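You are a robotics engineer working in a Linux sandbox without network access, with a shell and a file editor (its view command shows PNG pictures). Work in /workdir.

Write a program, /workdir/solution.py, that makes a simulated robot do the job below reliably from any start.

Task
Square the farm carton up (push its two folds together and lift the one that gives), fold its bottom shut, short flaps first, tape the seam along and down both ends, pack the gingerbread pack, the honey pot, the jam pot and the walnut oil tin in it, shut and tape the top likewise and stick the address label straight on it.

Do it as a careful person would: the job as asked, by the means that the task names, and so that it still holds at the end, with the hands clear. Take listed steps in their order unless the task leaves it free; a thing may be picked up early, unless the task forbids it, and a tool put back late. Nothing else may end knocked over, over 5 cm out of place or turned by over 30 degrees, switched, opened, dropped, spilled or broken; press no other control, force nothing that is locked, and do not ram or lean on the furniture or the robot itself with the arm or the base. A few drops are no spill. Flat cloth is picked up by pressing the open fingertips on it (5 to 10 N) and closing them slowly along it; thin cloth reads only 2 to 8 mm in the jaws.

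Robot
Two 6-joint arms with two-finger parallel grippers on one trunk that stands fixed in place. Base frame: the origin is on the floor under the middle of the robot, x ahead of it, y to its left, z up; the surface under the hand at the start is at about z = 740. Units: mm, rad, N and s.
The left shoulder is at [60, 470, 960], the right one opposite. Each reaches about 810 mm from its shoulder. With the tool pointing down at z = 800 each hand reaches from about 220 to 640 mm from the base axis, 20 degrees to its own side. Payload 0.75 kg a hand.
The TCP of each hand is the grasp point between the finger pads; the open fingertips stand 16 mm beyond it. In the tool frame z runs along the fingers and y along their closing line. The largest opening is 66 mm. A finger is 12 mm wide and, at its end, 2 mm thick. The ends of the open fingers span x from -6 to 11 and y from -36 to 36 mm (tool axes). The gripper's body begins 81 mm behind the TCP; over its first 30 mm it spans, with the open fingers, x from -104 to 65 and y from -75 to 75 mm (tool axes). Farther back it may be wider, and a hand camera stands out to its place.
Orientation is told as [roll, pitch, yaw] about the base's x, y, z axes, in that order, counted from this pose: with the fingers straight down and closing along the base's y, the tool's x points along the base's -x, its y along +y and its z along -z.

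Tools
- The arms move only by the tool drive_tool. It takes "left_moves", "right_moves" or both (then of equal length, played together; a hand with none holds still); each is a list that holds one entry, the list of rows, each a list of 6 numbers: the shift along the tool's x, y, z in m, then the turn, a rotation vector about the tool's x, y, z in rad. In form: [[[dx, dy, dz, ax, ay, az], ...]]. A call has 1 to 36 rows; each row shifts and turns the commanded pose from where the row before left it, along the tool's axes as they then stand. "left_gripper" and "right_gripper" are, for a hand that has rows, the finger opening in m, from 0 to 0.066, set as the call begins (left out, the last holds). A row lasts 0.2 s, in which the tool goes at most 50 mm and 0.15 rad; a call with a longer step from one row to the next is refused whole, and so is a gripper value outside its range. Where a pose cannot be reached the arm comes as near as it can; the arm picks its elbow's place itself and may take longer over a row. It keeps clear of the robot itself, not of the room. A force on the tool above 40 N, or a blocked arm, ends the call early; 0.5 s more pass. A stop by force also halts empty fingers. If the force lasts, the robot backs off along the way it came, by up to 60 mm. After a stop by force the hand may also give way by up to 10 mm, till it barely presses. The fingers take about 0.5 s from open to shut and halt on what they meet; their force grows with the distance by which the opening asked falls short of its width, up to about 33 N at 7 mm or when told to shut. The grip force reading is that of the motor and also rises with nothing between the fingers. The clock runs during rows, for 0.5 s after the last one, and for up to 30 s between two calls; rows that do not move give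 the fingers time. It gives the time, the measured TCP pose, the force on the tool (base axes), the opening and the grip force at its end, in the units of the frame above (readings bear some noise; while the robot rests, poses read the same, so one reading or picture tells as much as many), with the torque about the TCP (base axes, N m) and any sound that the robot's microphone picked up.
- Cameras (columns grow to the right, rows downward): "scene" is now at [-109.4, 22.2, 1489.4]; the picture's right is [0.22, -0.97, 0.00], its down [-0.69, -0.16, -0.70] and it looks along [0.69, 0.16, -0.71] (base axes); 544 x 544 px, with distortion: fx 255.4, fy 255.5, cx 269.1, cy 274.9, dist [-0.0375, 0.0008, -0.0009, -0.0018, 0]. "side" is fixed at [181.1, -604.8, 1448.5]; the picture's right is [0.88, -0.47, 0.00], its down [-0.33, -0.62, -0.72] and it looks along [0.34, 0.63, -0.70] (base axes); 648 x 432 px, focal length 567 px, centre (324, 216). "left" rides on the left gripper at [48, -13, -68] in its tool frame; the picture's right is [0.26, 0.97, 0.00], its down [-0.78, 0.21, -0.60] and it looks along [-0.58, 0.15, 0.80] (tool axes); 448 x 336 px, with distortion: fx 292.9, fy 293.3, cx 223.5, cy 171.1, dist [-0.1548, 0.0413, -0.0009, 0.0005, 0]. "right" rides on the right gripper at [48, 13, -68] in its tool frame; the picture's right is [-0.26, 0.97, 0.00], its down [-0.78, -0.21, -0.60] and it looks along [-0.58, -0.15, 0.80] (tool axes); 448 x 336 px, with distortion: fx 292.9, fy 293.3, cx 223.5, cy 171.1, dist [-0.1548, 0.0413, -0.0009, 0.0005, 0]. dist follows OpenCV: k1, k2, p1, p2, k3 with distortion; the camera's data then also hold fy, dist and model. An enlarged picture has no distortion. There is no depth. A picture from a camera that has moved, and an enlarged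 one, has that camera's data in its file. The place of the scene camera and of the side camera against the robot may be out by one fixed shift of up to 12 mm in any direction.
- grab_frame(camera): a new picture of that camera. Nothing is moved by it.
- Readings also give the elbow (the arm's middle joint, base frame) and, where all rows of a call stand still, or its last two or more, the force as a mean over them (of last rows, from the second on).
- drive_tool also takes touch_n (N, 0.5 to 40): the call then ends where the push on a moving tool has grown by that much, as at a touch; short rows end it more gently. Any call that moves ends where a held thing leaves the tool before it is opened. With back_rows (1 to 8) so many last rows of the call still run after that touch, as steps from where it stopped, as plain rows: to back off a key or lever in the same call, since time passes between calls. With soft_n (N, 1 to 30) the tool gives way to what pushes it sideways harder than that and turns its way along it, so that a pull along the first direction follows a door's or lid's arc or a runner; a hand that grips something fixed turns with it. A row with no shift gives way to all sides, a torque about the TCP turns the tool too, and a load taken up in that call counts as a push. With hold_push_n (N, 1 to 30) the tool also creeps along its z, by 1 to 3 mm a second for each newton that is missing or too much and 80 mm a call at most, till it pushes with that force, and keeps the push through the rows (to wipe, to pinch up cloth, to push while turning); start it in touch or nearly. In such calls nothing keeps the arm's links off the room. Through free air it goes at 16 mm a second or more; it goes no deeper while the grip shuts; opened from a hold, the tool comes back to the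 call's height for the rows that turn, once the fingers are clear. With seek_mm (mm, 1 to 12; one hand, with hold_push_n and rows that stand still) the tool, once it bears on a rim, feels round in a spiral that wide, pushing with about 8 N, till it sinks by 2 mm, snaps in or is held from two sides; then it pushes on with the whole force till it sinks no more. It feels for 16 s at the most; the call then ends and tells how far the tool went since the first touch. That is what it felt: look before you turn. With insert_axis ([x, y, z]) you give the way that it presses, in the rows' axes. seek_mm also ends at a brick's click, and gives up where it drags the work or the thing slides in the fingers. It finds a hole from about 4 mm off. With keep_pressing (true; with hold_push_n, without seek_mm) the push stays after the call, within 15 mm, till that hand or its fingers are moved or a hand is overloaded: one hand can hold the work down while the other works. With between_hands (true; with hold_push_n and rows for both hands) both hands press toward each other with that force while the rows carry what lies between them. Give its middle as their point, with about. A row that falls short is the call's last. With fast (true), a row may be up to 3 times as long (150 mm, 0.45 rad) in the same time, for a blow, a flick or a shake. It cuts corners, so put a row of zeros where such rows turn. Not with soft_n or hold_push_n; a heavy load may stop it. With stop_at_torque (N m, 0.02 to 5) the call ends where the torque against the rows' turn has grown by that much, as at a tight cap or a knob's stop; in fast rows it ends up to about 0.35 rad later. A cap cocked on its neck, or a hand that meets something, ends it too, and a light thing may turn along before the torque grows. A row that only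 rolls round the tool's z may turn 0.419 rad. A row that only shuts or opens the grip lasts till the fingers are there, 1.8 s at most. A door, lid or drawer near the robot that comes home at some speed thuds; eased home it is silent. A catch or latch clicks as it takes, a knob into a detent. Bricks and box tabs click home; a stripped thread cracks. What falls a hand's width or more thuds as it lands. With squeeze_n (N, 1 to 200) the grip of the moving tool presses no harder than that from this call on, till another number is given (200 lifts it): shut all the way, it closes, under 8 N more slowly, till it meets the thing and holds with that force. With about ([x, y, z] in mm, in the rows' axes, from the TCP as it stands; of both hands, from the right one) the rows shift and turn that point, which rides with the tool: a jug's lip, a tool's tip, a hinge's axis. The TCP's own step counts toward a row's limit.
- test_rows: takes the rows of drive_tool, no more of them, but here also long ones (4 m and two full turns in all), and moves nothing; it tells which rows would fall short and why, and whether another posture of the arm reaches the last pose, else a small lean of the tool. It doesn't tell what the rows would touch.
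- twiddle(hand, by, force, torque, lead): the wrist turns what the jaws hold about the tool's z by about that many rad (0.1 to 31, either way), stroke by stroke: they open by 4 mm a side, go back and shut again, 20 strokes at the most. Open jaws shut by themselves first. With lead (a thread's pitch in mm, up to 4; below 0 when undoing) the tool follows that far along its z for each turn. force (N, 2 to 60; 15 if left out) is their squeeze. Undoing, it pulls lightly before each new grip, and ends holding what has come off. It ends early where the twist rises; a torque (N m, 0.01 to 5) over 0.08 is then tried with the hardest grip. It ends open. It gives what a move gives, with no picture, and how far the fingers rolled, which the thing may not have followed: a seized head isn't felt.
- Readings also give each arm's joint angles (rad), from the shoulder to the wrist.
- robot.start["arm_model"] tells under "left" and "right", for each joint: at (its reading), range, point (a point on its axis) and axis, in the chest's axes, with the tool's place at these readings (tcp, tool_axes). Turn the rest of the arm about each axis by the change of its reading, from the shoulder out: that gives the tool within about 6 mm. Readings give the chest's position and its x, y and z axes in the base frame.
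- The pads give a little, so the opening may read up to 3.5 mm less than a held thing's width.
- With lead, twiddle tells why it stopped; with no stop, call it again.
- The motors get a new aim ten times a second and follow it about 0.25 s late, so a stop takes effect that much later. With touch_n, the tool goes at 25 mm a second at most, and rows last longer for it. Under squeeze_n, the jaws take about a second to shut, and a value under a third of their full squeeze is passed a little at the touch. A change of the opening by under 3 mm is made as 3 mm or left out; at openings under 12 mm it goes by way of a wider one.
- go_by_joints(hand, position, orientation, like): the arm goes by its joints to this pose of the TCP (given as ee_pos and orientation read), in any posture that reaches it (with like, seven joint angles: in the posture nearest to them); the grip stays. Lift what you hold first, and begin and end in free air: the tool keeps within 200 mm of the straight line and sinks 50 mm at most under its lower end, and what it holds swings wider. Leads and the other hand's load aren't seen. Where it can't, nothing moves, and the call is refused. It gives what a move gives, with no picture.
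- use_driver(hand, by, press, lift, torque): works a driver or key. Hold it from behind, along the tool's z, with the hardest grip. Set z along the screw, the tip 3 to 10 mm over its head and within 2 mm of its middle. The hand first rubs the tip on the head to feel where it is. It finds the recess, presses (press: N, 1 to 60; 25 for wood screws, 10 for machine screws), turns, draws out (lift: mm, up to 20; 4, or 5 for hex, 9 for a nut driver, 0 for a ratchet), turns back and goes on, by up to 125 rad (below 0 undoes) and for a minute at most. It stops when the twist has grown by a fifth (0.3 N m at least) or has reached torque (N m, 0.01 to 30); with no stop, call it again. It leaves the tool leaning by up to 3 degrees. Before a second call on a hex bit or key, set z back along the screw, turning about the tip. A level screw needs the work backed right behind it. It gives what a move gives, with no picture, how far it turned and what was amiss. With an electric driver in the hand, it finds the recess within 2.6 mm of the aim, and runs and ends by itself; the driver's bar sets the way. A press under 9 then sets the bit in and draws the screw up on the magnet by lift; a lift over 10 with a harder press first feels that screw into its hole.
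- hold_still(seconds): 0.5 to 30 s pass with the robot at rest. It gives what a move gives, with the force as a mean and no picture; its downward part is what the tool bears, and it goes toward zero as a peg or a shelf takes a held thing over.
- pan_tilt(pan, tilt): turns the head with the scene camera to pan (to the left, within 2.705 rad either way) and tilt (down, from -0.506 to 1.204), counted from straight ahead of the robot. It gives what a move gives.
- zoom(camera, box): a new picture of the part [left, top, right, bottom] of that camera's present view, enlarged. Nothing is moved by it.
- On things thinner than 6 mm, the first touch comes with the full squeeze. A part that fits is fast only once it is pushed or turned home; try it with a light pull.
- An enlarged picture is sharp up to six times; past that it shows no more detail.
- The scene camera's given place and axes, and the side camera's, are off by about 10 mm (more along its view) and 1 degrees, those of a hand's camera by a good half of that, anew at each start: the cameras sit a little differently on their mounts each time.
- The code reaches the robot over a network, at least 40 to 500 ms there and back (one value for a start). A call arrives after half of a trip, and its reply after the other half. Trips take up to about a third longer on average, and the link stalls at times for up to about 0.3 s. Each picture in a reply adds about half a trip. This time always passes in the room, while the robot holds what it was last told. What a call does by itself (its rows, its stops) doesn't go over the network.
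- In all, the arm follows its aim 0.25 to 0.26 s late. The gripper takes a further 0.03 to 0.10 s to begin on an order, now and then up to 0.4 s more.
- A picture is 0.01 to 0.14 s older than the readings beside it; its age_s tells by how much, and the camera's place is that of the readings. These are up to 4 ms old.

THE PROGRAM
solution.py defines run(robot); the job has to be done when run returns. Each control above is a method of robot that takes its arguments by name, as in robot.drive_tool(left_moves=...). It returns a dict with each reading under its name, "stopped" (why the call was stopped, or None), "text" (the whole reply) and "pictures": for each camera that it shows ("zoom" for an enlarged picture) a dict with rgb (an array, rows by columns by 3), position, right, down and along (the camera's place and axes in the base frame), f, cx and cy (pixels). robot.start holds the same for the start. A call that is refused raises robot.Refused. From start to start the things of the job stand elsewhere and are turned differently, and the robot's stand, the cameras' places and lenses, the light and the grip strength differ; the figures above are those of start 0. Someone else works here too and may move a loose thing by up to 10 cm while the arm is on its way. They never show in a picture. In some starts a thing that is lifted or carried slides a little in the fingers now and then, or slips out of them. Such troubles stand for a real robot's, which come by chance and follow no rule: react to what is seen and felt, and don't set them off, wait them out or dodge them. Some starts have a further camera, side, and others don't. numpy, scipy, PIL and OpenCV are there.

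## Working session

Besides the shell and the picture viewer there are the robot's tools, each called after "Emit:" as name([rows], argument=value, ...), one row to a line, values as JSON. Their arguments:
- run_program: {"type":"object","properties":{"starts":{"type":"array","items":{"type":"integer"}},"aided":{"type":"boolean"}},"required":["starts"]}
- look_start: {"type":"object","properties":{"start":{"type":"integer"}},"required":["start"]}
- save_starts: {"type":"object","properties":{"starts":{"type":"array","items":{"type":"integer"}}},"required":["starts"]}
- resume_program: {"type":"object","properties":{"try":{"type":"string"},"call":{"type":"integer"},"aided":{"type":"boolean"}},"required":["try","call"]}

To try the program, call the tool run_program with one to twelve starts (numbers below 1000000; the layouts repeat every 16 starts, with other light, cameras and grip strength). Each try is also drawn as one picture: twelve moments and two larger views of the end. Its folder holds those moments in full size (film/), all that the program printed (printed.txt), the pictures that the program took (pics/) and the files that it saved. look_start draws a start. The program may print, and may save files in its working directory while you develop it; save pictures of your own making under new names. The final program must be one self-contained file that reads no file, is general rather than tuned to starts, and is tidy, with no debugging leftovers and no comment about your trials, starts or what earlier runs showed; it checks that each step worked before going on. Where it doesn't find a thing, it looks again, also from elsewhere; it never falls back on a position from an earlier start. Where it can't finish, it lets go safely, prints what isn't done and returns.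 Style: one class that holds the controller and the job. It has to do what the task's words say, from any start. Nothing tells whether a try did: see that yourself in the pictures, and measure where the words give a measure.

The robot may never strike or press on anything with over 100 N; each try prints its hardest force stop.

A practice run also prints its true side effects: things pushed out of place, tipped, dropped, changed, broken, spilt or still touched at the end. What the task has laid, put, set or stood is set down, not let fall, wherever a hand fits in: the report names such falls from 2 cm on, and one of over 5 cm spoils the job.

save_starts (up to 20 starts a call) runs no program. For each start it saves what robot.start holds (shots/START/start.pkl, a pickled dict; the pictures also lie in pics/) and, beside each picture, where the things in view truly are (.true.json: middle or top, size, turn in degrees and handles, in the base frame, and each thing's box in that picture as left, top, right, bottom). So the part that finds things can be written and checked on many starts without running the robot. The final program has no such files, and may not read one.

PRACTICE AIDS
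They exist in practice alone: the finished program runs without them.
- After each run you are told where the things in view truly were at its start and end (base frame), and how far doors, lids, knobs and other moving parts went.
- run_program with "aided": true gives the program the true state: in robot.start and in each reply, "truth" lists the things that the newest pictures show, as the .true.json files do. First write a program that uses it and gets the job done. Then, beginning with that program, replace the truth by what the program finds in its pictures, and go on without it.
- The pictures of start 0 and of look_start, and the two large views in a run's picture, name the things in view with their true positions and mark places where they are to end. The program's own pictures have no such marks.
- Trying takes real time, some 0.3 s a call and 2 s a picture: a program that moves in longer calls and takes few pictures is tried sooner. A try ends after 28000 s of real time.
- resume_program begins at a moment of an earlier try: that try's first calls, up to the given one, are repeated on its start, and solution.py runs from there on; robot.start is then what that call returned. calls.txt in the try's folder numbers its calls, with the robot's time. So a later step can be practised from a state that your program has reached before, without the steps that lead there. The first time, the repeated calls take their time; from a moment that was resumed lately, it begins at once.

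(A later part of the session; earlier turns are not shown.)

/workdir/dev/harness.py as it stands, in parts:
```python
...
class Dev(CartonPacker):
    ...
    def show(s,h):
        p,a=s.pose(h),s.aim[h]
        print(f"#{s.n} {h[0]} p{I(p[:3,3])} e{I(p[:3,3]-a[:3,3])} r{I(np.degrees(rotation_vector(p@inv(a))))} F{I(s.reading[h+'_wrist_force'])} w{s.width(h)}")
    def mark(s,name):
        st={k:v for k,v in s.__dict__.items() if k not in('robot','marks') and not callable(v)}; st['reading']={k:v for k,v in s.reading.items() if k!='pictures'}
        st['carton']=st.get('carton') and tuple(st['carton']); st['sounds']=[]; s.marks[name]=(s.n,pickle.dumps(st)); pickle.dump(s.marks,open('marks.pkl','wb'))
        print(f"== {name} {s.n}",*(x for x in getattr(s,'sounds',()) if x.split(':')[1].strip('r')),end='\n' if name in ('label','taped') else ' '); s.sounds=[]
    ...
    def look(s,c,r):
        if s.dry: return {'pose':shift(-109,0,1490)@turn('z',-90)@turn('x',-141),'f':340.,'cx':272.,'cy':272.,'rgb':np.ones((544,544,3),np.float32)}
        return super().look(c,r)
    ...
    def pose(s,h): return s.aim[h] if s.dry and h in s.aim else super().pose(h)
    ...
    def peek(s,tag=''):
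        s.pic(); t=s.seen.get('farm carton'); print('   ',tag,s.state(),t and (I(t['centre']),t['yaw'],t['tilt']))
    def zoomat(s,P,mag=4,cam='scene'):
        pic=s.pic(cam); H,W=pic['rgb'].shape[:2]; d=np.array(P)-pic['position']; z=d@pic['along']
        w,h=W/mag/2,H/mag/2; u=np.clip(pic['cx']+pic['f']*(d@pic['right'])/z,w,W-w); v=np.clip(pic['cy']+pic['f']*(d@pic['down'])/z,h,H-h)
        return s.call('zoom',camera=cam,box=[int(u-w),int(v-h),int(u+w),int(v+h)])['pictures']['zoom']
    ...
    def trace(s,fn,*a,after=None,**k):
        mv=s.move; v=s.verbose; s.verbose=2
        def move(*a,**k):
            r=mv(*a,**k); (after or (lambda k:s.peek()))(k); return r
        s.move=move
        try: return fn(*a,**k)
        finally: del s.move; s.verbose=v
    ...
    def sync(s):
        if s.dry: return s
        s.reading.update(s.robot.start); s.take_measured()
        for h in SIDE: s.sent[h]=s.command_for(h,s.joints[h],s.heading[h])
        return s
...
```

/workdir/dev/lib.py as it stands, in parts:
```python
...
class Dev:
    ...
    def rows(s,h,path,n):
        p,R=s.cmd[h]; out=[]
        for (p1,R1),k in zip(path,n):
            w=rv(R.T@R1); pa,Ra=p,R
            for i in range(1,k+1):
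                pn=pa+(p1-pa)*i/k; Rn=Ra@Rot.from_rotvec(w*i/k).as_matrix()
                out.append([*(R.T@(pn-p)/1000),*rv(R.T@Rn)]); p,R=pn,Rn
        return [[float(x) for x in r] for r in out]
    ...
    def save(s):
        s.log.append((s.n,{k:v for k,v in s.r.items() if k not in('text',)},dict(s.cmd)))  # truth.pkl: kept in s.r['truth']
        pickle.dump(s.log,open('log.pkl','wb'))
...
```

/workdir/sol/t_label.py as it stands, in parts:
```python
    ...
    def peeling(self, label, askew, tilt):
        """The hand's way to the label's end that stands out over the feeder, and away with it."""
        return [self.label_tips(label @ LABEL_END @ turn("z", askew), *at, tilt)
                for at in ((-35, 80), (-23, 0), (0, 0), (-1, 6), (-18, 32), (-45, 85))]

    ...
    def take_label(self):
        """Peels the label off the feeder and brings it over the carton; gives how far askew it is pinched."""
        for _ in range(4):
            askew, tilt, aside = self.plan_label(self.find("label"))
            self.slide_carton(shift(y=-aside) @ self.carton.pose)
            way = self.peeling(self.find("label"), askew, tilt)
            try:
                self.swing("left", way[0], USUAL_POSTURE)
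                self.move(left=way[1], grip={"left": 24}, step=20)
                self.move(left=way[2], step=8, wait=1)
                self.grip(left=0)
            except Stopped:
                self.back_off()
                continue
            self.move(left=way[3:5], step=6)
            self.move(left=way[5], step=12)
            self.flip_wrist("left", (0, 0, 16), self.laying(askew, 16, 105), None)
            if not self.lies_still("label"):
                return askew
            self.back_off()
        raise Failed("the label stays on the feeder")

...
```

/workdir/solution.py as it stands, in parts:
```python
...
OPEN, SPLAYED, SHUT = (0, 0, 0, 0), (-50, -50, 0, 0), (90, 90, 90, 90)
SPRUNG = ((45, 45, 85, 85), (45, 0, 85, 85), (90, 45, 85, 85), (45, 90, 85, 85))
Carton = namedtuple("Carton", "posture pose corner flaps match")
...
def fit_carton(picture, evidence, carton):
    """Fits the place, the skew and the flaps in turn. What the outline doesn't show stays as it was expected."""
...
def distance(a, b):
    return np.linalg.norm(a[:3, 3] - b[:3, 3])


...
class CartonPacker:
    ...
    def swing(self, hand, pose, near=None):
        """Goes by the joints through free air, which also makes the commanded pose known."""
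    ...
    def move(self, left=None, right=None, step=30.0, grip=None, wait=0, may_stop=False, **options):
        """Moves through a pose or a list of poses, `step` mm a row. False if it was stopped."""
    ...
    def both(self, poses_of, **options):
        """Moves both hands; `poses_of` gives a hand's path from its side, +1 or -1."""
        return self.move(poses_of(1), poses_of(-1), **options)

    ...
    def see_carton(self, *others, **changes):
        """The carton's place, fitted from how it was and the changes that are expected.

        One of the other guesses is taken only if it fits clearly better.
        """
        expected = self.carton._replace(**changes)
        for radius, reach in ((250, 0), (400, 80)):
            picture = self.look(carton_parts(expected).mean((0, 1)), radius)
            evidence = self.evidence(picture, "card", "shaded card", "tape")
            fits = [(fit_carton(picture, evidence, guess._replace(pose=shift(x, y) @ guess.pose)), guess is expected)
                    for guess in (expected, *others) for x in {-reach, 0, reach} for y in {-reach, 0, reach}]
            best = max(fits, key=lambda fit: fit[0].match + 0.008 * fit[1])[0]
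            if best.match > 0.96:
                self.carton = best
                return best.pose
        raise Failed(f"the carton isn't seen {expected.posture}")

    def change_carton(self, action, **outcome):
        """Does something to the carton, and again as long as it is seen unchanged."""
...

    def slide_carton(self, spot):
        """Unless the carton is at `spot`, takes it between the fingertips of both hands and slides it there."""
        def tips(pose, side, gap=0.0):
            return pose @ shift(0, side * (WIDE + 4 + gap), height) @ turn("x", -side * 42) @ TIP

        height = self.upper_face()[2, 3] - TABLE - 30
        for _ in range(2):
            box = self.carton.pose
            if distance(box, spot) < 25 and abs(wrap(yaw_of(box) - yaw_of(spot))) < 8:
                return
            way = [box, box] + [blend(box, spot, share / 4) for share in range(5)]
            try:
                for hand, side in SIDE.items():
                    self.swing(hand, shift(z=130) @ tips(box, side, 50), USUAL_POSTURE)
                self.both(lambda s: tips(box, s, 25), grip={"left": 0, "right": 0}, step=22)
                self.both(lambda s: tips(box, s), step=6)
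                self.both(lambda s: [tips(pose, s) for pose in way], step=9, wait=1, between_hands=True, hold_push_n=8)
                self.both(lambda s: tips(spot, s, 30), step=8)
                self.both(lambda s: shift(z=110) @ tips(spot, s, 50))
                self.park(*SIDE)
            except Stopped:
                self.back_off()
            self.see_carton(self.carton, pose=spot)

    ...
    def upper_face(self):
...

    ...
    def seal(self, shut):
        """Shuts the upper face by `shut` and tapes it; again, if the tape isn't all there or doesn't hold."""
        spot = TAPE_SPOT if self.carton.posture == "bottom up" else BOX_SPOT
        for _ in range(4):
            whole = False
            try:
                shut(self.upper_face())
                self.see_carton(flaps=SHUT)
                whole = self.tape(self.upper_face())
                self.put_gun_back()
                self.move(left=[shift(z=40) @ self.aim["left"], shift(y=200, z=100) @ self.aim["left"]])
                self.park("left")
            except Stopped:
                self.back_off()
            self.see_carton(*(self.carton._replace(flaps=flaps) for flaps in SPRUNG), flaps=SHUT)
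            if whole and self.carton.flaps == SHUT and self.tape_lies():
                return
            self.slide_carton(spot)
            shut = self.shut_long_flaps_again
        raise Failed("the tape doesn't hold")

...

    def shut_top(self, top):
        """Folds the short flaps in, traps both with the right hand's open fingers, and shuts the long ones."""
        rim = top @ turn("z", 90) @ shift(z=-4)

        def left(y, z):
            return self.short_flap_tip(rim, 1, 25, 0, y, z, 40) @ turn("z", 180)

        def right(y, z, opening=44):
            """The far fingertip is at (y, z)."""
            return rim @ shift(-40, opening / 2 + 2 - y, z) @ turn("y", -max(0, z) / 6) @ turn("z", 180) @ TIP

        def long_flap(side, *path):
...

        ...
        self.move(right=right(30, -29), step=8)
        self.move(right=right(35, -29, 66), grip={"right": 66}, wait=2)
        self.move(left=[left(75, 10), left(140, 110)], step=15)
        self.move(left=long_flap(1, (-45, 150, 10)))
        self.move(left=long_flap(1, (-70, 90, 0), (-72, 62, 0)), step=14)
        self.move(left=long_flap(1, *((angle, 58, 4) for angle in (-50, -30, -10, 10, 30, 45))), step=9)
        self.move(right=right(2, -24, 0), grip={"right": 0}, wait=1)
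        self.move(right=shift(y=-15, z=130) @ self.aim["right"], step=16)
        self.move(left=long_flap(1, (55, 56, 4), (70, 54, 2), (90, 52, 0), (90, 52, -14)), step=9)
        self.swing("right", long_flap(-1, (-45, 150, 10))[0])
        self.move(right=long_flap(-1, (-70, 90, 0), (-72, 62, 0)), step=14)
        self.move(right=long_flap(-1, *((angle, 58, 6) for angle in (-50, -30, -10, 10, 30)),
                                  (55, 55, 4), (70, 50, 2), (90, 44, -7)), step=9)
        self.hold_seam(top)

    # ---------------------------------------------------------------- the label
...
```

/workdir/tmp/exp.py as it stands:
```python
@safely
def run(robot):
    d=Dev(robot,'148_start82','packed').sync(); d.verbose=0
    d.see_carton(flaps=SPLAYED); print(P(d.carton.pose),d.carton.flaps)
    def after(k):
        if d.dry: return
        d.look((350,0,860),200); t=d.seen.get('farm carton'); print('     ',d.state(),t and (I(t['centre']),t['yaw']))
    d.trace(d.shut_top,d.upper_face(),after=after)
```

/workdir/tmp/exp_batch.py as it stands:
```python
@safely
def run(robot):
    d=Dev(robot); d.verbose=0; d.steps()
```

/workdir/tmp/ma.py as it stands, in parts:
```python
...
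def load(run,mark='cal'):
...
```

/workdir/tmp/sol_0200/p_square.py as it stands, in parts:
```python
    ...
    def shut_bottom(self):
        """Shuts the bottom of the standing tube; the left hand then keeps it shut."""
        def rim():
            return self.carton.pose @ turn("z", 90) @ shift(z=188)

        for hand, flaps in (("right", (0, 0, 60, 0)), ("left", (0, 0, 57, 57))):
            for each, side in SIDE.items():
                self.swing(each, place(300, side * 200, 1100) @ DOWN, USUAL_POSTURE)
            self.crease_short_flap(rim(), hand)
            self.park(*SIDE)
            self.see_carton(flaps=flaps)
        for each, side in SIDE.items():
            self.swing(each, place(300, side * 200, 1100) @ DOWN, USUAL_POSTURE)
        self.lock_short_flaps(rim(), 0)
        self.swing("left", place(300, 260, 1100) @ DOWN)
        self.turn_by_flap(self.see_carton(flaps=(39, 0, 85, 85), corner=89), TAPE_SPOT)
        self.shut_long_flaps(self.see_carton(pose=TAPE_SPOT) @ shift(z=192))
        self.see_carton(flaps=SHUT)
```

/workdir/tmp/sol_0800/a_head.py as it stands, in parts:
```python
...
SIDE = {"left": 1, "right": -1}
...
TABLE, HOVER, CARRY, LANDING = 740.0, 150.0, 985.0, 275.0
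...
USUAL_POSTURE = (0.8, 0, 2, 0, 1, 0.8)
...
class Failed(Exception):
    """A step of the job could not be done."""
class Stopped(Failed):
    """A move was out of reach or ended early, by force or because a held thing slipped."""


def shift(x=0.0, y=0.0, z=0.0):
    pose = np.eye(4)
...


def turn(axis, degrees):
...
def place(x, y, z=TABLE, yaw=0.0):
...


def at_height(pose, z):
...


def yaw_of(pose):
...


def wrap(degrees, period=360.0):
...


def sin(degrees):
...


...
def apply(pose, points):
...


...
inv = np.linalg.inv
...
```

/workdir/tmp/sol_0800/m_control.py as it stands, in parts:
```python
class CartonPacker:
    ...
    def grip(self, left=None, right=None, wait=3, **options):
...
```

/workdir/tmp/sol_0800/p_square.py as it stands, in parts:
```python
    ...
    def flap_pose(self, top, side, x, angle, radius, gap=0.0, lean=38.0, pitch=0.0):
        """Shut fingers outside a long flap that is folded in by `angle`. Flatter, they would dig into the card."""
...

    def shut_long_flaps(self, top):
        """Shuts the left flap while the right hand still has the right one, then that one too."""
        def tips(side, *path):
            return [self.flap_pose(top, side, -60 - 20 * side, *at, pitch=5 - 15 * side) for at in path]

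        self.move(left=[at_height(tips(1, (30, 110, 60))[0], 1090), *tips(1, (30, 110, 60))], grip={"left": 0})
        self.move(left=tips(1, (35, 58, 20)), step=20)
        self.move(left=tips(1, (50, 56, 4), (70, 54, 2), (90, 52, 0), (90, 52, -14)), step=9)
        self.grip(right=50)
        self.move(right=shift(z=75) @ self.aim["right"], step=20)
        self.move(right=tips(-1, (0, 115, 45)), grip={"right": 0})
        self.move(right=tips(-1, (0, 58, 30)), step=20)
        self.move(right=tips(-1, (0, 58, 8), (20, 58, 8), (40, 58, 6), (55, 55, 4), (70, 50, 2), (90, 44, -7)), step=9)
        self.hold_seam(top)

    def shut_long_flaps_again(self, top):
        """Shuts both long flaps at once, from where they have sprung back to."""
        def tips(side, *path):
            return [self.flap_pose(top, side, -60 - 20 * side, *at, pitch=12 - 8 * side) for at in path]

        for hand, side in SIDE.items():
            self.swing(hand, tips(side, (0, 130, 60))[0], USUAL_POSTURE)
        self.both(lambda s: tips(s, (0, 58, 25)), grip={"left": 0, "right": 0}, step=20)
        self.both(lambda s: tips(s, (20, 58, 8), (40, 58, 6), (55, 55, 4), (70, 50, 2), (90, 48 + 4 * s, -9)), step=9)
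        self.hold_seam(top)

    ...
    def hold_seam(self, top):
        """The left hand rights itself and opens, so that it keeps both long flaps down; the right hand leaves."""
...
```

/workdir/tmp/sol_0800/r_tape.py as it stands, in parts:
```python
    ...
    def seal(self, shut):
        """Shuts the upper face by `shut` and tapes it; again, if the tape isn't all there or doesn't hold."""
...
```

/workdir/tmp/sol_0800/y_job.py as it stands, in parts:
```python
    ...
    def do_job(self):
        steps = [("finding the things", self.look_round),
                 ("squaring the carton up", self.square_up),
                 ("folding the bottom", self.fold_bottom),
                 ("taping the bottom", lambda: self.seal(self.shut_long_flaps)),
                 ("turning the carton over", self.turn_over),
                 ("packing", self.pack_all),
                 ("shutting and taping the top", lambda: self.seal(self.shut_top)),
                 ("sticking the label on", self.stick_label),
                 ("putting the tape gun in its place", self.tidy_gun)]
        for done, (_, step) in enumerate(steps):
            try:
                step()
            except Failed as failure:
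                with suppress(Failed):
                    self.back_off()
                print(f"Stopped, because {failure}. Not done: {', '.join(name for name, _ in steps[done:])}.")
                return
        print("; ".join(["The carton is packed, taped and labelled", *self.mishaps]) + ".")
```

```bash
cd /workdir && cat tmp/ed.py && cat > tmp/e1.py <<'E'
exec(open('tmp/ed.py').read())
_sub,_func=sub,func
sub=lambda f,a,b:_sub(f'sol/{f}.py',a,b)
func=lambda f,a,b:_func(f'sol/{f}.py',a,b)
E
cat tmp/e1.py >/dev/null; python - <<'E'
exec(open('tmp/e1.py').read())
sub('c_fold','''SPRUNG = ((45, 45, 85, 85), (45, 0, 85, 85), (90, 45, 85, 85), (45, 90, 85, 85))''',
'''SPRUNG = [*((45, right, 85, 85) for right in (90, 45, 0, -20, -50)), (90, 45, 85, 85),
          *((left, -50, 60, 60) for left in (0, -20, -50)), SPLAYED]''')
sub('n_watch','''        for radius, reach in ((250, 0), (400, 80)):''','''        for radius, reach, twists in ((250, 0, [0]), (400, 80, [0]), (400, 0, [-45, -25, 25, 45])):''')
sub('n_watch','''            fits = [(fit_carton(picture, evidence, guess._replace(pose=shift(x, y) @ guess.pose)), guess is expected)
                    for guess in (expected, *others) for x in {-reach, 0, reach} for y in {-reach, 0, reach}]
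''','''            fits = [(fit_carton(picture, evidence, guess._replace(pose=shift(x, y) @ guess.pose @ turn("z", twist))),
                     guess is expected) for guess in (expected, *others) for twist in twists
                    for x in {-reach, 0, reach} for y in {-reach, 0, reach}]
''')
sub('n_watch','''raise Failed(f"the carton isn't seen {expected.posture}")''','''raise Stopped(f"the carton isn't seen {expected.posture}")''')
sub('a_head','"""A move was out of reach or ended early, by force or because a held thing slipped."""','"""A move was out of reach, ended early or didn\'t have its effect. It may be tried again."""')
sub('n_watch','''    def slide_carton(self, spot):''','''    def stands_at(self, spot, slack=1.0):
        box = self.carton.pose
        return distance(box, spot) < 25 * slack and abs(wrap(yaw_of(box) - yaw_of(spot))) < 8 * slack

    def slide_carton(self, spot):''')
sub('n_watch','''            box = self.carton.pose
            if distance(box, spot) < 25 and abs(wrap(yaw_of(box) - yaw_of(spot))) < 8:
                return
''','''            if self.stands_at(spot):
                return
            box, clear = self.carton.pose, 25 if min(self.carton.flaps) > -15 else 75
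''')
sub('n_watch','''tips(box, side, 50), USUAL''','''tips(box, side, clear + 25), USUAL''')
sub('n_watch','''tips(box, s, 25), grip''','''tips(box, s, clear), grip''')
sub('s_pack','''    def shut_top(self, top):
        """Folds the short flaps in, traps both with the right hand's open fingers, and shuts the long ones."""
        rim =''','''    def shut_top(self):
        """Folds the short flaps in, traps both with the right hand's open fingers, and shuts the long ones."""
        if max(self.carton.flaps[:2]) > -35:
            self.change_carton(self.splay_long_flaps, flaps=(-50, -50, *self.carton.flaps[2:]))
        top = self.upper_face()
        rim =''')
sub('s_pack','''        self.move(left=long_flap(1, (55, 56, 4), (70, 54, 2), (90, 52, 0), (90, 52, -14)), step=9)
        self.swing("right", long_flap(-1, (-45, 150, 10))[0])
''','''        self.swing("right", long_flap(-1, (-45, 150, 10))[0])
        self.see_carton(self.carton._replace(flaps=(0, -50, 60, 60)), flaps=(42, -50, 85, 85))
        if self.carton.flaps[0] < 28 or not self.stands_at(at_height(top, TABLE)):
            raise Stopped("the carton has been dragged along")
        self.move(left=long_flap(1, (55, 56, 4), (70, 54, 2), (90, 52, 0), (90, 52, -14)), step=9)
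''')
sub('p_square','''    def shut_long_flaps(self, top):
        """Shuts the left flap while the right hand still has the right one, then that one too."""
        def tips(side, *path):
            return [self.flap_pose(top, side, -60 - 20 * side, *at, pitch=5 - 15 * side) for at in path]

''','''    def shut_long_flaps(self):
        """Shuts the left flap while the right hand still has the right one, then that one too."""
        def tips(side, *path):
            return [self.flap_pose(top, side, -60 - 20 * side, *at, pitch=5 - 15 * side) for at in path]

        top = self.upper_face()
''')
func('p_square','shut_long_flaps_again','''    def shut_long_flaps_again(self):
        """Shuts both long flaps at once, from where they have sprung back to."""
        def tips(side, *path):
            return [self.flap_pose(top, side, -60 - 20 * side, *at, pitch=12 - 8 * side) for at in path]

        top, start = self.upper_face(), {1: min(0, self.carton.flaps[0]), -1: min(0, self.carton.flaps[1])}
        for hand, side in SIDE.items():
            self.swing(hand, tips(side, (start[side] - 5, 145, 10))[0], USUAL_POSTURE)
        self.both(lambda s: tips(s, (start[s] - 22, 90), (start[s] - 22, 62)), grip={"left": 0, "right": 0}, step=16)
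        self.both(lambda s: tips(s, *((angle, 58, 6) for angle in np.linspace(start[s], 40, 5)),
                                 (55, 55, 4), (70, 50, 2), (90, 48 + 4 * s, -9)), step=9)
        self.hold_seam(top)
''')
sub('r_tape','''                shut(self.upper_face())
                self.see_carton(flaps=SHUT)
''','''                shut()
                self.see_carton(flaps=SHUT)
                if not self.stands_at(spot, 2):
                    raise Stopped("the carton has been pushed away")
''')
sub('r_tape','''            shut = self.shut_long_flaps_again
''','''            loose = self.carton.posture == "upright" and self.carton.flaps[0] < 25
            shut = self.shut_top if loose else self.shut_long_flaps_again
''')
E
dev/final; awk 'length>120' solution.py; grep -n "def distance" -A3 sol/a_head.py;  grep -n "shut_long_flaps_again" -B3 -A14 sol/p_square.py | sed -n 1,24p
```

```text
import re
def sub(f,a,b,c=1):
    f='/workdir/'+f; s=open(f).read(); assert s.count(a)>=1,(f,a); open(f,'w').write(s.replace(a,b) if c==0 else s.replace(a,b,c))
def func(f,name,new):
    f='/workdir/'+f; s=open(f).read(); m=re.search(rf'^    def {name}\(.*?(?=^    def |^    # ---|\Z)',s,re.S|re.M); assert m,(f,name)
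    tail='\n' if m.end()<len(s) and new else ''
    open(f,'w').write(s[:m.start()]+(new.strip('\n')+'\n' if new else '')+tail+s[m.end():])
1978 solution.py
252-        self.move(right=tips(-1, (0, 58, 8), (20, 58, 8), (40, 58, 6), (55, 55, 4), (70, 50, 2), (90, 44, -7)), step=9)
253-        self.hold_seam(top)
254-
255:    def shut_long_flaps_again(self):
256-        """Shuts both long flaps at once, from where they have sprung back to."""
257-        def tips(side, *path):
258-            return [self.flap_pose(top, side, -60 - 20 * side, *at, pitch=12 - 8 * side) for at in path]
259-
260-        top, start = self.upper_face(), {1: min(0, self.carton.flaps[0]), -1: min(0, self.carton.flaps[1])}
261-        for hand, side in SIDE.items():
262-            self.swing(hand, tips(side, (start[side] - 5, 145, 10))[0], USUAL_POSTURE)
263-        self.both(lambda s: tips(s, (start[s] - 22, 90), (start[s] - 22, 62)), grip={"left": 0, "right": 0}, step=16)
264-        self.both(lambda s: tips(s, *((angle, 58, 6) for angle in np.linspace(start[s], 40, 5)),
265-                                 (55, 55, 4), (70, 50, 2), (90, 48 + 4 * s, -9)), step=9)
266-        self.hold_seam(top)
267-
268-    def seam_pose(self, top, z, opening=56, lean=0.0, pitch=28.0):
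269-        """The left hand's outer fingertip on the left flap; upright and open, the other one is on the right flap."""
```

```bash
cd /workdir && dev/b 2 <<'E'
@safely
def run(robot):
    d=Dev(robot,'148_start82','packed').sync(); d.verbose=1
    def rest():
        top=d.upper_face()
        d.swing("right", d.flap_pose(top,-1,-35,-45,150,10,pitch=20))
        d.see_carton(d.carton._replace(flaps=(0, -50, 60, 60)), flaps=(42, -50, 85, 85))
        if d.dry: d.carton=d.carton._replace(pose=place(395,10,TABLE,12),flaps=(0,-50,60,60)); sc=d.see_carton; d.see_carton=lambda *o,**k:(d.__dict__.pop('see_carton'),)
        if d.carton.flaps[0] < 28 or not d.stands_at(at_height(top, TABLE)):
            raise Stopped("the carton has been dragged along")
    d.seal(rest); d.mark('taped2'); d.peek(); d.look((350,-20,850),230)
E
```

```text
dry ok
resume 148_start82 439
```

Emit:
resume_program(try="147_start82", call=429, aided=true)

```text
start 82: the program ran to its end; ended at 961 s after 111 calls; force stops 0; side effects: none; picture: runs/154_start82/film.png
truly, at the start (base frame, mm): farm carton middle [449.0, 17.0, 742.0], turned -93.0 degrees; gingerbread pack middle [274.0, 56.0, 761.0], turned 98.0 degrees; farm carton inside top [400.0, 20.0, 823.0], turned -93.0 degrees; honey pot middle [323.0, -289.0, 769.0], turned -107.0 degrees; jam pot middle [443.0, -315.0, 769.0], turned -101.0 degrees; walnut oil tin middle [444.0, 340.0, 774.0], turned 4.0 degrees; address label middle [554.0, 194.0, 815.0], turned -92.0 degrees; farm carton back bottom flap middle [345.0, -137.0, 751.0], turned to 0.0 degrees (shut 90.0, open 0.0); farm carton back wall middle [441.0, -142.0, 751.0], turned to 178.0 degrees (shut 90.0, open 0.0); farm carton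 front bottom flap middle [353.0, 22.0, 742.0], turned to 0.0 degrees (shut 90.0, open 0.0); farm carton left bottom flap middle [358.0, 52.0, 748.0], turned to 0.0 degrees (shut 90.0, open 0.0); farm carton left wall middle [451.0, 48.0, 748.0], turned to 2.0 degrees (shut 90.0, open 0.0); farm carton back top flap middle [537.0, -147.0, 751.0], turned to 0.0 degrees (shut 90.0, open 0.0); farm carton front top flap middle [545.0, 13.0, 742.0], turned to 0.0 degrees (shut 90.0, open 0.0); farm carton left top flap middle [543.0, 43.0, 748.0], turned to 0.0 degrees (shut 90.0, open 0.0); label feeder middle [587.0, 193.0, 777.0], turned -92.0 degrees
truly, at the end (base frame, mm): farm carton middle [354.0, -73.0, 797.0], turned 174.0 degrees; address label middle [554.0, 194.0, 815.0], turned -92.0 degrees; red tape gun middle [509.0, -460.0, 769.0], turned -3.0 degrees
truly, parts that move: farm carton back bottom flap turns from 90 (shut) to 0 (open) degrees: 0 at the start, 0 to 90 on the way, 90 at the end; farm carton back wall turns from 90 (shut) to 0 (open) degrees: 178 at the start, 91.5 to 178 on the way, 91.5 at the end; farm carton front bottom flap turns from 90 (shut) to 0 (open) degrees: 0 at the start, 0 to 90 on the way, 90 at the end; farm carton left bottom flap turns from 90 (shut) to 0 (open) degrees: 0 at the start, 0 to 89.7 on the way, 89.7 at the end; farm carton left wall turns from 90 (shut) to 0 (open) degrees: 2 at the start, 2 to 88.3 on the way, 88.3 at the end; farm carton back top flap turns from 90 (shut) to 0 (open) degrees: 0 at the start, -98.6 to 90.3 on the way, 90.3 at the end; farm carton front top flap turns from 90 (shut) to 0 (open) degrees: 0 at the start, -98.6 to 90.3 on the way, 90.1 at the end; farm carton left top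 flap turns from 90 (shut) to 0 (open) degrees: 0 at the start, 0 to 111.7 on the way, 90 at the end
   441 pright (372,-11,12) 89 (4,-50,60,60) 0.993 (-3,1) 
  back_off 441 the carton has been dragged along
   450 pright (372,-17,13) 89 (3,-46,60,60) 0.991 (-3,-1) 
   460 pright (354,14,-9) 89 (5,-39,60,60) 0.994 (-1,2) 
   468 pright (353,12,-9) 89 (-51,-50,60,60) 0.994 (-2,0) 
   482 pright (358,10,-7) 89 (44,-51,85,85) 0.997 (-3,0) 
   492 pright (357,8,-6) 89 (90,90,90,90) 1.000 (-4,0) 
 g503(-173,-10)(1,-4) g506(-187,-9)(3,1) g512(-187,-9)(2,1) g524(-187,-9)(5,0) R(-124,-11,-41) g538(-174,-14)(3,-9)   547 pright (360,6,-6) 89 (90,90,90,90) 0.995 (-2,0) 
== taped2 548 534:snap       ('(354,-73,797)', 174.0, 90)
```

```bash
cd /workdir; python - <<'E'
import pickle,glob,numpy as np,sys
sys.path.insert(0,'/workdir')
def I(v): return '('+','.join(str(int(round(x))) for x in np.ravel(v))+')'
for f in sorted(glob.glob('runs/14[0-9]_*/forces.pkl'))[-22:]:
    F=open(f,'rb'); rows=[]
    while True:
        try: rows.append(pickle.load(F))
        except EOFError: break
    r=[x for x in rows if x[1]=='take_label']
    if not r: continue
    pr=open(f.replace('forces.pkl','printed.txt')).read()
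    plan=pr.split('plan')[-1].split(')')[0] if 'plan' in pr else ''
    lab=pr.split(' label (')[-1][:14].split('\n')[0]
    print(f[5:-11],plan,' | '.join(f"e{I(x[9][:3,3]-x[10][:3,3])} F{I(x[7])}" for x in r[:4]),lab)
E
sed -n '/call 4/p' runs/147_start92/calls.txt | head -0; cat runs/147_start92/printed.txt | cut -c1-500; tail -22 runs/147_start92/calls.txt | head -14
```

```text
141_start50  (-15, 30, 0 e(2,0,1) F(-5,4,5) | e(2,1,-1) F(-6,3,3) | e(3,0,3) F(-14,9,12) | e(-1,0,-2) F(5,-3,-6) 0,1) -0.3 == l
141_start52  (-15, 30, 0 e(1,-2,0) F(-5,6,4) | e(2,-1,0) F(-6,5,4) | e(2,-2,1) F(-15,8,12) | e(-1,0,-1) F(5,-7,-7) 3,3) 0.1 == la
141_start53  (-15, 30, 0 e(1,0,1) F(-5,5,6) | e(0,0,0) F(-6,5,5) | e(2,-1,4) F(-13,8,14) | e(-2,0,-3) F(5,-5,-9) 2,1) 0.4 == la
141_start61  (-15, 30, 0 e(1,1,0) F(-5,6,4) | e(1,2,-2) F(-6,2,3) | e(3,1,8) F(-17,9,18) | e(-1,0,0) F(6,-6,-7) 4,2) 0.3 == la
146_start64  (-15, 30, 0 e(1,-1,3) F(-5,2,5) | e(1,-1,-2) F(-7,4,4) | e(2,-1,2) F(-14,6,11) | e(0,2,-3) F(6,-2,-8) 0,2) -2.2 == l
146_start65  (-15, 30, 0 e(0,0,0) F(-5,4,4) | e(1,1,-2) F(-5,5,3) | e(2,1,0) F(-10,6,8) | e(-1,-1,-1) F(5,-5,-7) 4,-1) -0.3 == 
146_start67  (-25, 30, 0 e(3,2,-1) F(-4,7,5) | e(2,0,-2) F(-5,7,5) | e(2,0,-1) F(-9,7,9) | e(0,1,-1) F(6,-7,-6) 2,2) 1.5 == la
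146_start69  (-15, 30, 0 e(-1,1,2) F(-5,4,4) | e(1,2,0) F(-6,5,5) | e(2,2,1) F(-14,8,12) | e(-2,0,-3) F(6,-6,-8) 0,1) -1.0 == l
146_start71  (-15, 30, 0 e(0,0,1) F(-4,4,5) | e(1,0,-2) F(-5,5,3) | e(2,-1,2) F(-12,9,13) | e(-2,-1,-1) F(5,-5,-7) 0,0) -0.1 == l
146_start72  (-15, 30, 0 e(1,1,1) F(-5,4,5) | e(0,1,-2) F(-6,5,4) | e(2,1,1) F(-14,8,10) | e(-2,1,-3) F(6,-5,-8) 2,-1) -0.1 == 
146_start74  (-15, 30, 105 e(0,0,1) F(-6,8,4) | e(0,1,-1) F(-6,8,2) | e(3,-2,7) F(-10,9,12) | e(-1,1,-1) F(6,-9,-6) 0,1) 2.3 == la
146_start78  (-15, 30, 70 e(2,0,5) F(-5,4,4) | e(0,1,1) F(-9,10,4) | e(3,0,11) F(-14,11,13) | e(-1,-1,-3) F(10,-10,-5) -2,0) -1.5 == 
148_start82  (-15, 30, 0 e(1,0,0) F(-5,3,5) | e(1,0,0) F(-6,4,3) | e(1,0,2) F(-14,7,12) | e(-2,-1,-2) F(5,-4,-7) 1,1) -0.7 == l
148_start92  (-15, 30, 0 e(0,1,1) F(-4,4,5) | e(1,0,-1) F(-6,5,4) | e(3,-2,6) F(-16,10,16) | e(-2,0,-2) F(6,-6,-7) 0,1) -0.1 == l
Stopped, because stopped in row 1 (left hand): the force on the tool passed its limit at 40 N (the readings are from after the stop); the commanded pose is now the measured one. Not done: sticking the label on, putting the tape gun in its place.
484 946.6 s drive_tool
485 948.1 s drive_tool
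486 951.3 s drive_tool
487 953.2 s go_by_joints
488 953.5 s zoom
489 956.3 s drive_tool
490 958.2 s go_by_joints
491 958.5 s zoom
492 959.4 s zoom
493 959.8 s zoom
494 960.4 s zoom
495 964.3 s go_by_joints
496 966.0 s drive_tool
497 967.6 s drive_tool
```

```bash
cd /workdir && tail -10 runs/147_start92/calls.txt; dev/b 12 <<'E'
@safely
def run(robot):
    d=Dev(robot,'148_start92','taped2').sync(); d.verbose=1
    if d.dry: return
    d.show('left'); d.pic(); t=d.seen.get('address label'); print(t)
    tip=apply(d.pose('left'),(0,0,16)); print('tip',tip, 'label',d.things['label'][:3,3], apply(inv(d.things['label']),tip), d.off)
    d.pic('left')
    d.zoomat(tip,8)
    if 'side' in robot.start.get('pictures',{}) or True:
        with suppress(Failed): d.zoomat(tip,8,'side')
    for w in (18,12,8,0):
        with suppress(Stopped): d.grip(left=w,wait=2)
        d.show('left')
    d.pic('left')
    with suppress(Failed): d.zoomat(tip,8,'side')
E
```

```text
496 966.0 s drive_tool
497 967.6 s drive_tool
498 969.0 s drive_tool
499 970.5 s drive_tool
500 972.1 s drive_tool
501 973.6 s drive_tool
502 975.2 s drive_tool
503 978.4 s drive_tool
504 979.6 s go_by_joints
505 983.2 s go_by_joints
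dry ok
resume 148_start92 510
```

Emit:
resume_program(try="147_start92", call=497, aided=true)

```text
start 92: the program ran to its end; ended at 977 s after 13 calls; force stops 0; side effects: fp label is still touched; picture: runs/155_start92/film.png
truly, at the start (base frame, mm): farm carton middle [400.0, -40.0, 742.0], turned -90.0 degrees; gingerbread pack middle [360.0, 322.0, 761.0], turned -69.0 degrees; farm carton inside top [350.0, -40.0, 823.0], turned -90.0 degrees; honey pot middle [310.0, -380.0, 769.0], turned -90.0 degrees; jam pot middle [384.0, -382.0, 769.0], turned -62.0 degrees; walnut oil tin middle [252.0, 181.0, 774.0], turned 102.0 degrees; address label middle [498.0, 200.0, 815.0], turned -90.0 degrees; farm carton left bottom flap middle [308.0, -10.0, 748.0], turned to 0.0 degrees (shut 90.0, open 0.0); farm carton left wall middle [400.0, -10.0, 748.0], turned to 2.0 degrees (shut 90.0, open 0.0); farm carton back bottom flap middle [304.0, -200.0, 751.0], turned to 0.0 degrees (shut 90.0, open 0.0); farm carton front bottom flap middle [304.0, -40.0, 742.0], turned to 0.0 degrees (shut 90.0, open 0.0); label feeder middle [531.0, 200.0, 777.0], turned -90.0 degrees; farm carton back wall middle [400.0, -200.0, 751.0], turned to 178.0 degrees (shut 90.0, open 0.0); farm carton left top flap middle [492.0, -10.0, 748.0], turned to 0.0 degrees (shut 90.0, open 0.0); farm carton front top flap middle [496.0, -40.0, 742.0], turned to 0.0 degrees (shut 90.0, open 0.0); farm carton back top flap middle [496.0, -200.0, 751.0], turned to 0.0 degrees (shut 90.0, open 0.0)
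truly, at the end (base frame, mm): farm carton middle [346.0, -85.0, 797.0], turned 171.0 degrees; address label middle [499.0, 199.0, 820.0], turned -91.0 degrees; label feeder middle [531.0, 200.0, 777.0], turned -90.0 degrees; farm carton back wall middle [369.0, 77.0, 797.0], turned to 91.2 degrees (shut 90.0, open 0.0); farm carton back top flap middle [362.0, 37.0, 853.0], turned to 90.3 degrees (shut 90.0, open 0.0); farm carton right top flap middle [287.0, 8.0, 849.0], turned to 90.0 degrees (shut 90.0, open 0.0); farm carton front top flap middle [352.0, -45.0, 853.0], turned to 90.0 degrees (shut 90.0, open 0.0); farm carton right wall middle [247.0, 14.0, 797.0], turned to 88.8 degrees (shut 90.0, open 0.0); red tape gun middle [429.0, -514.0, 769.0], turned 3.0 degrees
truly, parts that move: farm carton left bottom flap turns from 90 (shut) to 0 (open) degrees: 0 at the start, 0 to 116.4 on the way, 89.7 at the end; farm carton left wall turns from 90 (shut) to 0 (open) degrees: 2 at the start, 2 to 132.9 on the way, 88.8 at the end; farm carton back bottom flap turns from 90 (shut) to 0 (open) degrees: 0 at the start, -12.1 to 90.3 on the way, 90 at the end; farm carton front bottom flap turns from 90 (shut) to 0 (open) degrees: 0 at the start, -9.1 to 90.3 on the way, 90 at the end; farm carton back wall turns from 90 (shut) to 0 (open) degrees: 178 at the start, 47.1 to 178 on the way, 91.2 at the end; farm carton left top flap turns from 90 (shut) to 0 (open) degrees: 0 at the start, 0 to 114.1 on the way, 90 at the end; farm carton front top flap turns from 90 (shut) to 0 (open) degrees: 0 at the start, -100.1 to 90.3 on the way, 90 at the end; farm carton back top flap turns from 90 (shut) to 0 (open) degrees: 0 at the start, -99.5 to 90.3 on the way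, 90.3 at the end
#510 l p(448,206,822) e(0,0,0) r(0,0,0) F(-5,5,4) w24.1
{'name': 'address label', 'centre': [498.0, 200.0, 815.0], 'size': [64.0, 100.0, 0.0], 'yaw': -90.0, 'tilt': 0, 'foot_top_z': [814.0, 816.0]}
tip [461.35 202.79 814.4 ] label [499.79 202.11 740.  ] [-38.44   0.88  74.4 ] [0.16 0.87]
#517 l p(449,205,823) e(1,-1,0) r(0,0,0) F(-4,5,4) w17.8
#518 l p(449,205,823) e(1,-2,1) r(0,0,0) F(-4,3,4) w11.9
#519 l p(449,205,823) e(1,-2,1) r(0,0,0) F(-6,3,4) w8.4
#520 l p(451,205,828) e(3,-1,5) r(-1,-1,1) F(-12,9,14) w3.5
```

```bash
cd /workdir && ls runs/155_start92/pics | grep png; python - <<'E'
from PIL import Image
import glob
fs=[f for f in sorted(glob.glob('runs/155_start92/pics/*.png')) if 'zoom' in f or 'left' in f]
ims=[Image.open(f).convert('RGB') for f in fs]
ims=[i.resize((int(i.width*330/i.height),330)) for i in ims]
m=Image.new('RGB',(1300,660)); x=y=0
for i in ims:
    if x+i.width>1300: x=0;y+=330
    m.paste(i,(x,y)); x+=i.width
m.save('tmp/m.png'); print(fs)
E
```

```text
556_scene.png
557_left.png
558_scene.png
559_zoom.png
560_side.png
561_zoom.png
566_left.png
567_side.png
568_zoom.png
['runs/155_start92/pics/557_left.png', 'runs/155_start92/pics/559_zoom.png', 'runs/155_start92/pics/561_zoom.png', 'runs/155_start92/pics/566_left.png', 'runs/155_start92/pics/568_zoom.png']
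```

View /workdir/tmp/m.png

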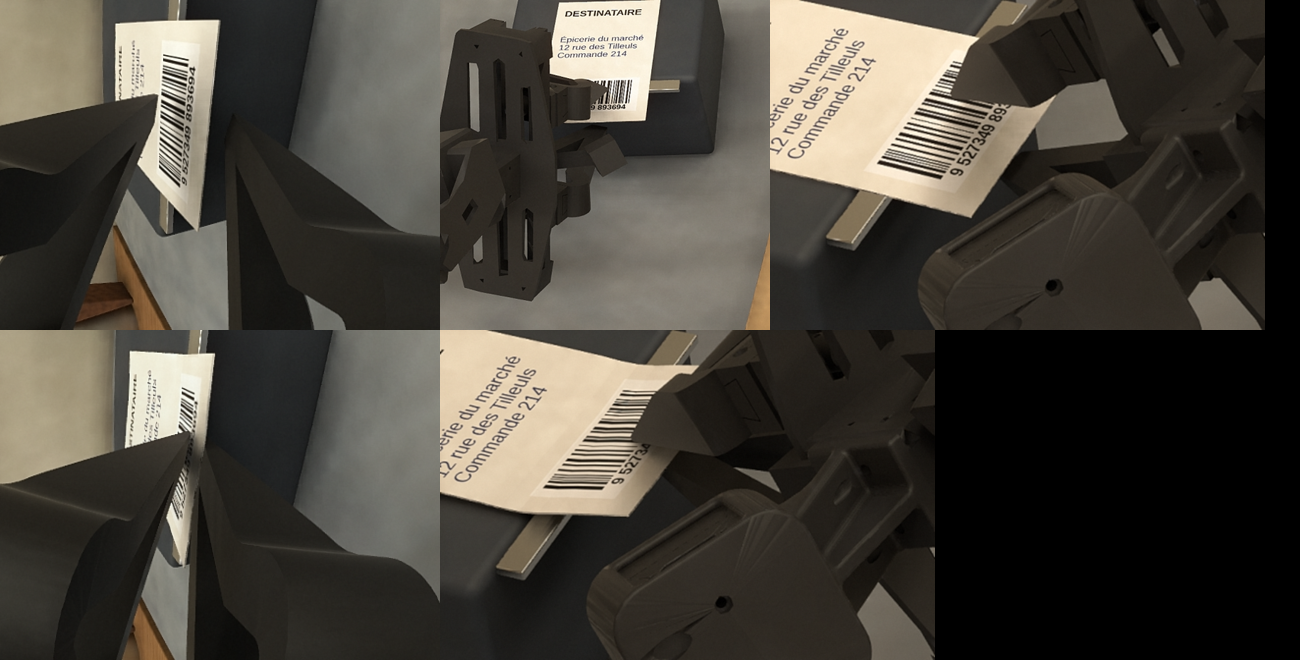

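```bash
cd /workdir && python - <<'E'
exec(open('tmp/e1.py').read())
sub('t_label','''        """The hand's way to the label's end that stands out over the feeder, and away with it."""''',
'''        """The hand's way to the label's end that stands out over the feeder, up as the pinch bends it, and away."""''')
sub('t_label','(0, 0), (-1, 6), (-18, 32)','(0, 0), (1, 12 * sin(tilt)), (-18, 32)')
sub('t_label','''                self.move(left=way[2], step=8, wait=1)
''','''                self.move(left=way[2:4], step=8, wait=1)
''')
sub('t_label','self.move(left=way[3:5], step=6)','self.move(left=way[4], step=6)')
E
dev/b 12 <<'E'
@safely
def run(robot):
    d=Dev(robot,'148_start92','taped2').sync(); d.verbose=0
    if not d.dry:
        way=d.peeling(d.things['label'],-15,30); d.move(left=way[1],step=8); d.move(left=way[0])
    d.trace(d.stick_label,after=lambda k:setattr(d,'verbose',2*(d.n<530))); d.peek(); d.look((350,-20,850),230)
E
```

```text
dry ok
resume 148_start92 510
```

Emit:
resume_program(try="147_start92", call=497, aided=true)

```text
start 92: the program ran to its end; ended at 1055 s after 50 calls; force stops 0; side effects: none; picture: runs/156_start92/film.png
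truly, at the start (base frame, mm): farm carton middle [400.0, -40.0, 742.0], turned -90.0 degrees; gingerbread pack middle [360.0, 322.0, 761.0], turned -69.0 degrees; farm carton inside top [350.0, -40.0, 823.0], turned -90.0 degrees; honey pot middle [310.0, -380.0, 769.0], turned -90.0 degrees; jam pot middle [384.0, -382.0, 769.0], turned -62.0 degrees; walnut oil tin middle [252.0, 181.0, 774.0], turned 102.0 degrees; address label middle [498.0, 200.0, 815.0], turned -90.0 degrees; farm carton left bottom flap middle [308.0, -10.0, 748.0], turned to 0.0 degrees (shut 90.0, open 0.0); farm carton left wall middle [400.0, -10.0, 748.0], turned to 2.0 degrees (shut 90.0, open 0.0); farm carton back bottom flap middle [304.0, -200.0, 751.0], turned to 0.0 degrees (shut 90.0, open 0.0); farm carton front bottom flap middle [304.0, -40.0, 742.0], turned to 0.0 degrees (shut 90.0, open 0.0); label feeder middle [531.0, 200.0, 777.0], turned -90.0 degrees; farm carton back wall middle [400.0, -200.0, 751.0], turned to 178.0 degrees (shut 90.0, open 0.0); farm carton left top flap middle [492.0, -10.0, 748.0], turned to 0.0 degrees (shut 90.0, open 0.0); farm carton front top flap middle [496.0, -40.0, 742.0], turned to 0.0 degrees (shut 90.0, open 0.0); farm carton back top flap middle [496.0, -200.0, 751.0], turned to 0.0 degrees (shut 90.0, open 0.0)
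truly, at the end (base frame, mm): farm carton middle [346.0, -85.0, 797.0], turned 171.0 degrees; address label middle [360.0, 29.0, 855.0], turned -100.0 degrees; red tape gun middle [429.0, -514.0, 769.0], turned 3.0 degrees
truly, parts that move: farm carton left bottom flap turns from 90 (shut) to 0 (open) degrees: 0 at the start, 0 to 0 on the way, 0 at the end; farm carton left wall turns from 90 (shut) to 0 (open) degrees: 2 at the start, 2 to 88.8 on the way, 88.8 at the end; farm carton back bottom flap turns from 90 (shut) to 0 (open) degrees: 0 at the start, 0 to 0 on the way, 0 at the end; farm carton front bottom flap turns from 90 (shut) to 0 (open) degrees: 0 at the start, 0 to 90 on the way, 90 at the end; farm carton back wall turns from 90 (shut) to 0 (open) degrees: 178 at the start, 91.2 to 178 on the way, 91.2 at the end; farm carton left top flap turns from 90 (shut) to 0 (open) degrees: 0 at the start, 0 to 90 on the way, 90 at the end; farm carton front top flap turns from 90 (shut) to 0 (open) degrees: 0 at the start, 0 to 90 on the way, 89.9 at the end; farm carton back top flap turns from 90 (shut) to 0 (open) degrees: 0 at the start, 0 to 90.3 on the way, 90.3 at the end
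 plan (-15, 30, 0) #516 l p(426,211,823) e(0,0,0) r(0,0,0) F(-4,4,5) w24.1
#517 l p(449,206,827) e(1,1,-2) r(0,0,0) F(-1,-1,-6) w24.1
#518 l p(452,206,835) e(3,1,6) r(-1,0,1) F(-3,1,-3) w0.0
#519 l p(428,210,853) e(-2,0,-2) r(0,0,0) F(5,-5,-8) w0.0
#520 l p(402,216,906) e(-2,0,-2) r(0,0,0) F(5,-5,-6) w0.0
#521 l p(327,37,967) e(-2,1,-1) r(0,0,0) F(-2,10,0) w0.0
#524 l p(326,34,917) e(-3,-2,-1) r(0,0,-1) F(0,-3,3) w0.0
#525 l p(314,42,874) e(0,0,2) r(-1,0,0) F(-5,10,7) w0.0
#527 r p(388,21,884) e(-2,0,0) r(0,0,1) F(0,-1,3) w0.0
#528 r p(390,23,873) e(0,2,11) r(1,-1,0) F(1,-2,15) w0.0
#529 l p(315,41,872) e(1,-1,0) r(0,0,0) F(-3,3,3) w16.1
#530 l p(275,56,889) e(-2,1,-2) r(0,0,0) F(4,-8,-5) w16.1
 label (0,-1) -1.3  label (-1,-1) -1.0       ('(346,-85,797)', 171.0, 90)
```

```bash
cd /workdir; ls runs/147_start86/film runs/147_start86; cat runs/147_start86/printed.txt | cut -c1-300; cat tmp/ends.py; python - <<'E'
from PIL import Image
im=Image.open('runs/147_start86/film.png'); print(im.size)
E
```

```text
runs/147_start86:
calls.txt
film
film.png
pics
printed.txt
solution.py

runs/147_start86/film:
00_0s.png
01_36s.png
02_72s.png
03_110s.png
04_155s.png
05_226s.png
06_286s.png
07_399s.png
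08_549s.png
09_679s.png
10_798s.png
11_920s.png
The carton is packed, taped and labelled.
import glob,sys
from PIL import Image,ImageDraw
R=sorted(glob.glob(f'/workdir/runs/{sys.argv[1]}_*')); c=4; w=380
W=Image.new('RGB',(c*w,-(-len(R)//c)*w))
for k,r in enumerate(R):
    f=sorted(glob.glob(r+'/pics/*zoom.png'),key=lambda f:int(f.split('/')[-1].split('_')[0]))[-1]
    a=Image.open(f).convert('RGB'); a=a.crop((70,70,474,474)).resize((w,w),Image.LANCZOS); ImageDraw.Draw(a).text((4,4),r.split('start')[1],fill=(255,255,0)); W.paste(a,(k%c*w,k//c*w))
W.save('/workdir/tmp/m.png')
(1280, 1000)
```

View /workdir/runs/147_start86/film.png

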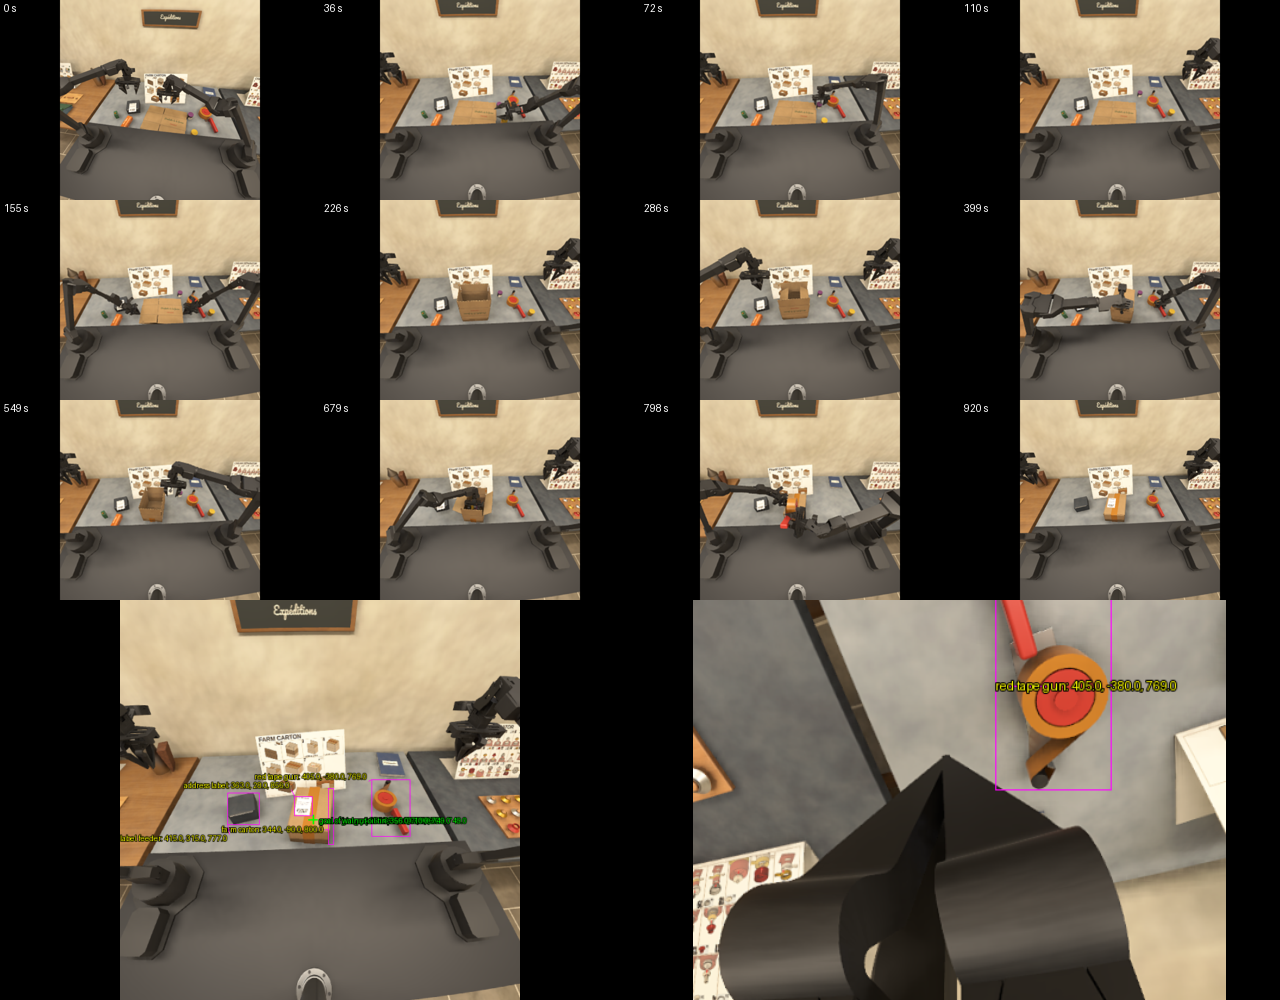

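```bash
cd /workdir && python - <<'E'
exec(open('tmp/e1.py').read())
sub('y_job','except Failed as failure:','except (Failed, ValueError, cv2.error) as failure:')
E
rm -rf tmp/sol_0910; cp -r sol tmp/sol_0910; cp tmp/exp_batch.py tmp/exp.py; for n in 0 5 10; do dev/b $n -r | tail -2 | cut -c1-200; done
```

```text
dry ok
dry ok
dry ok
```

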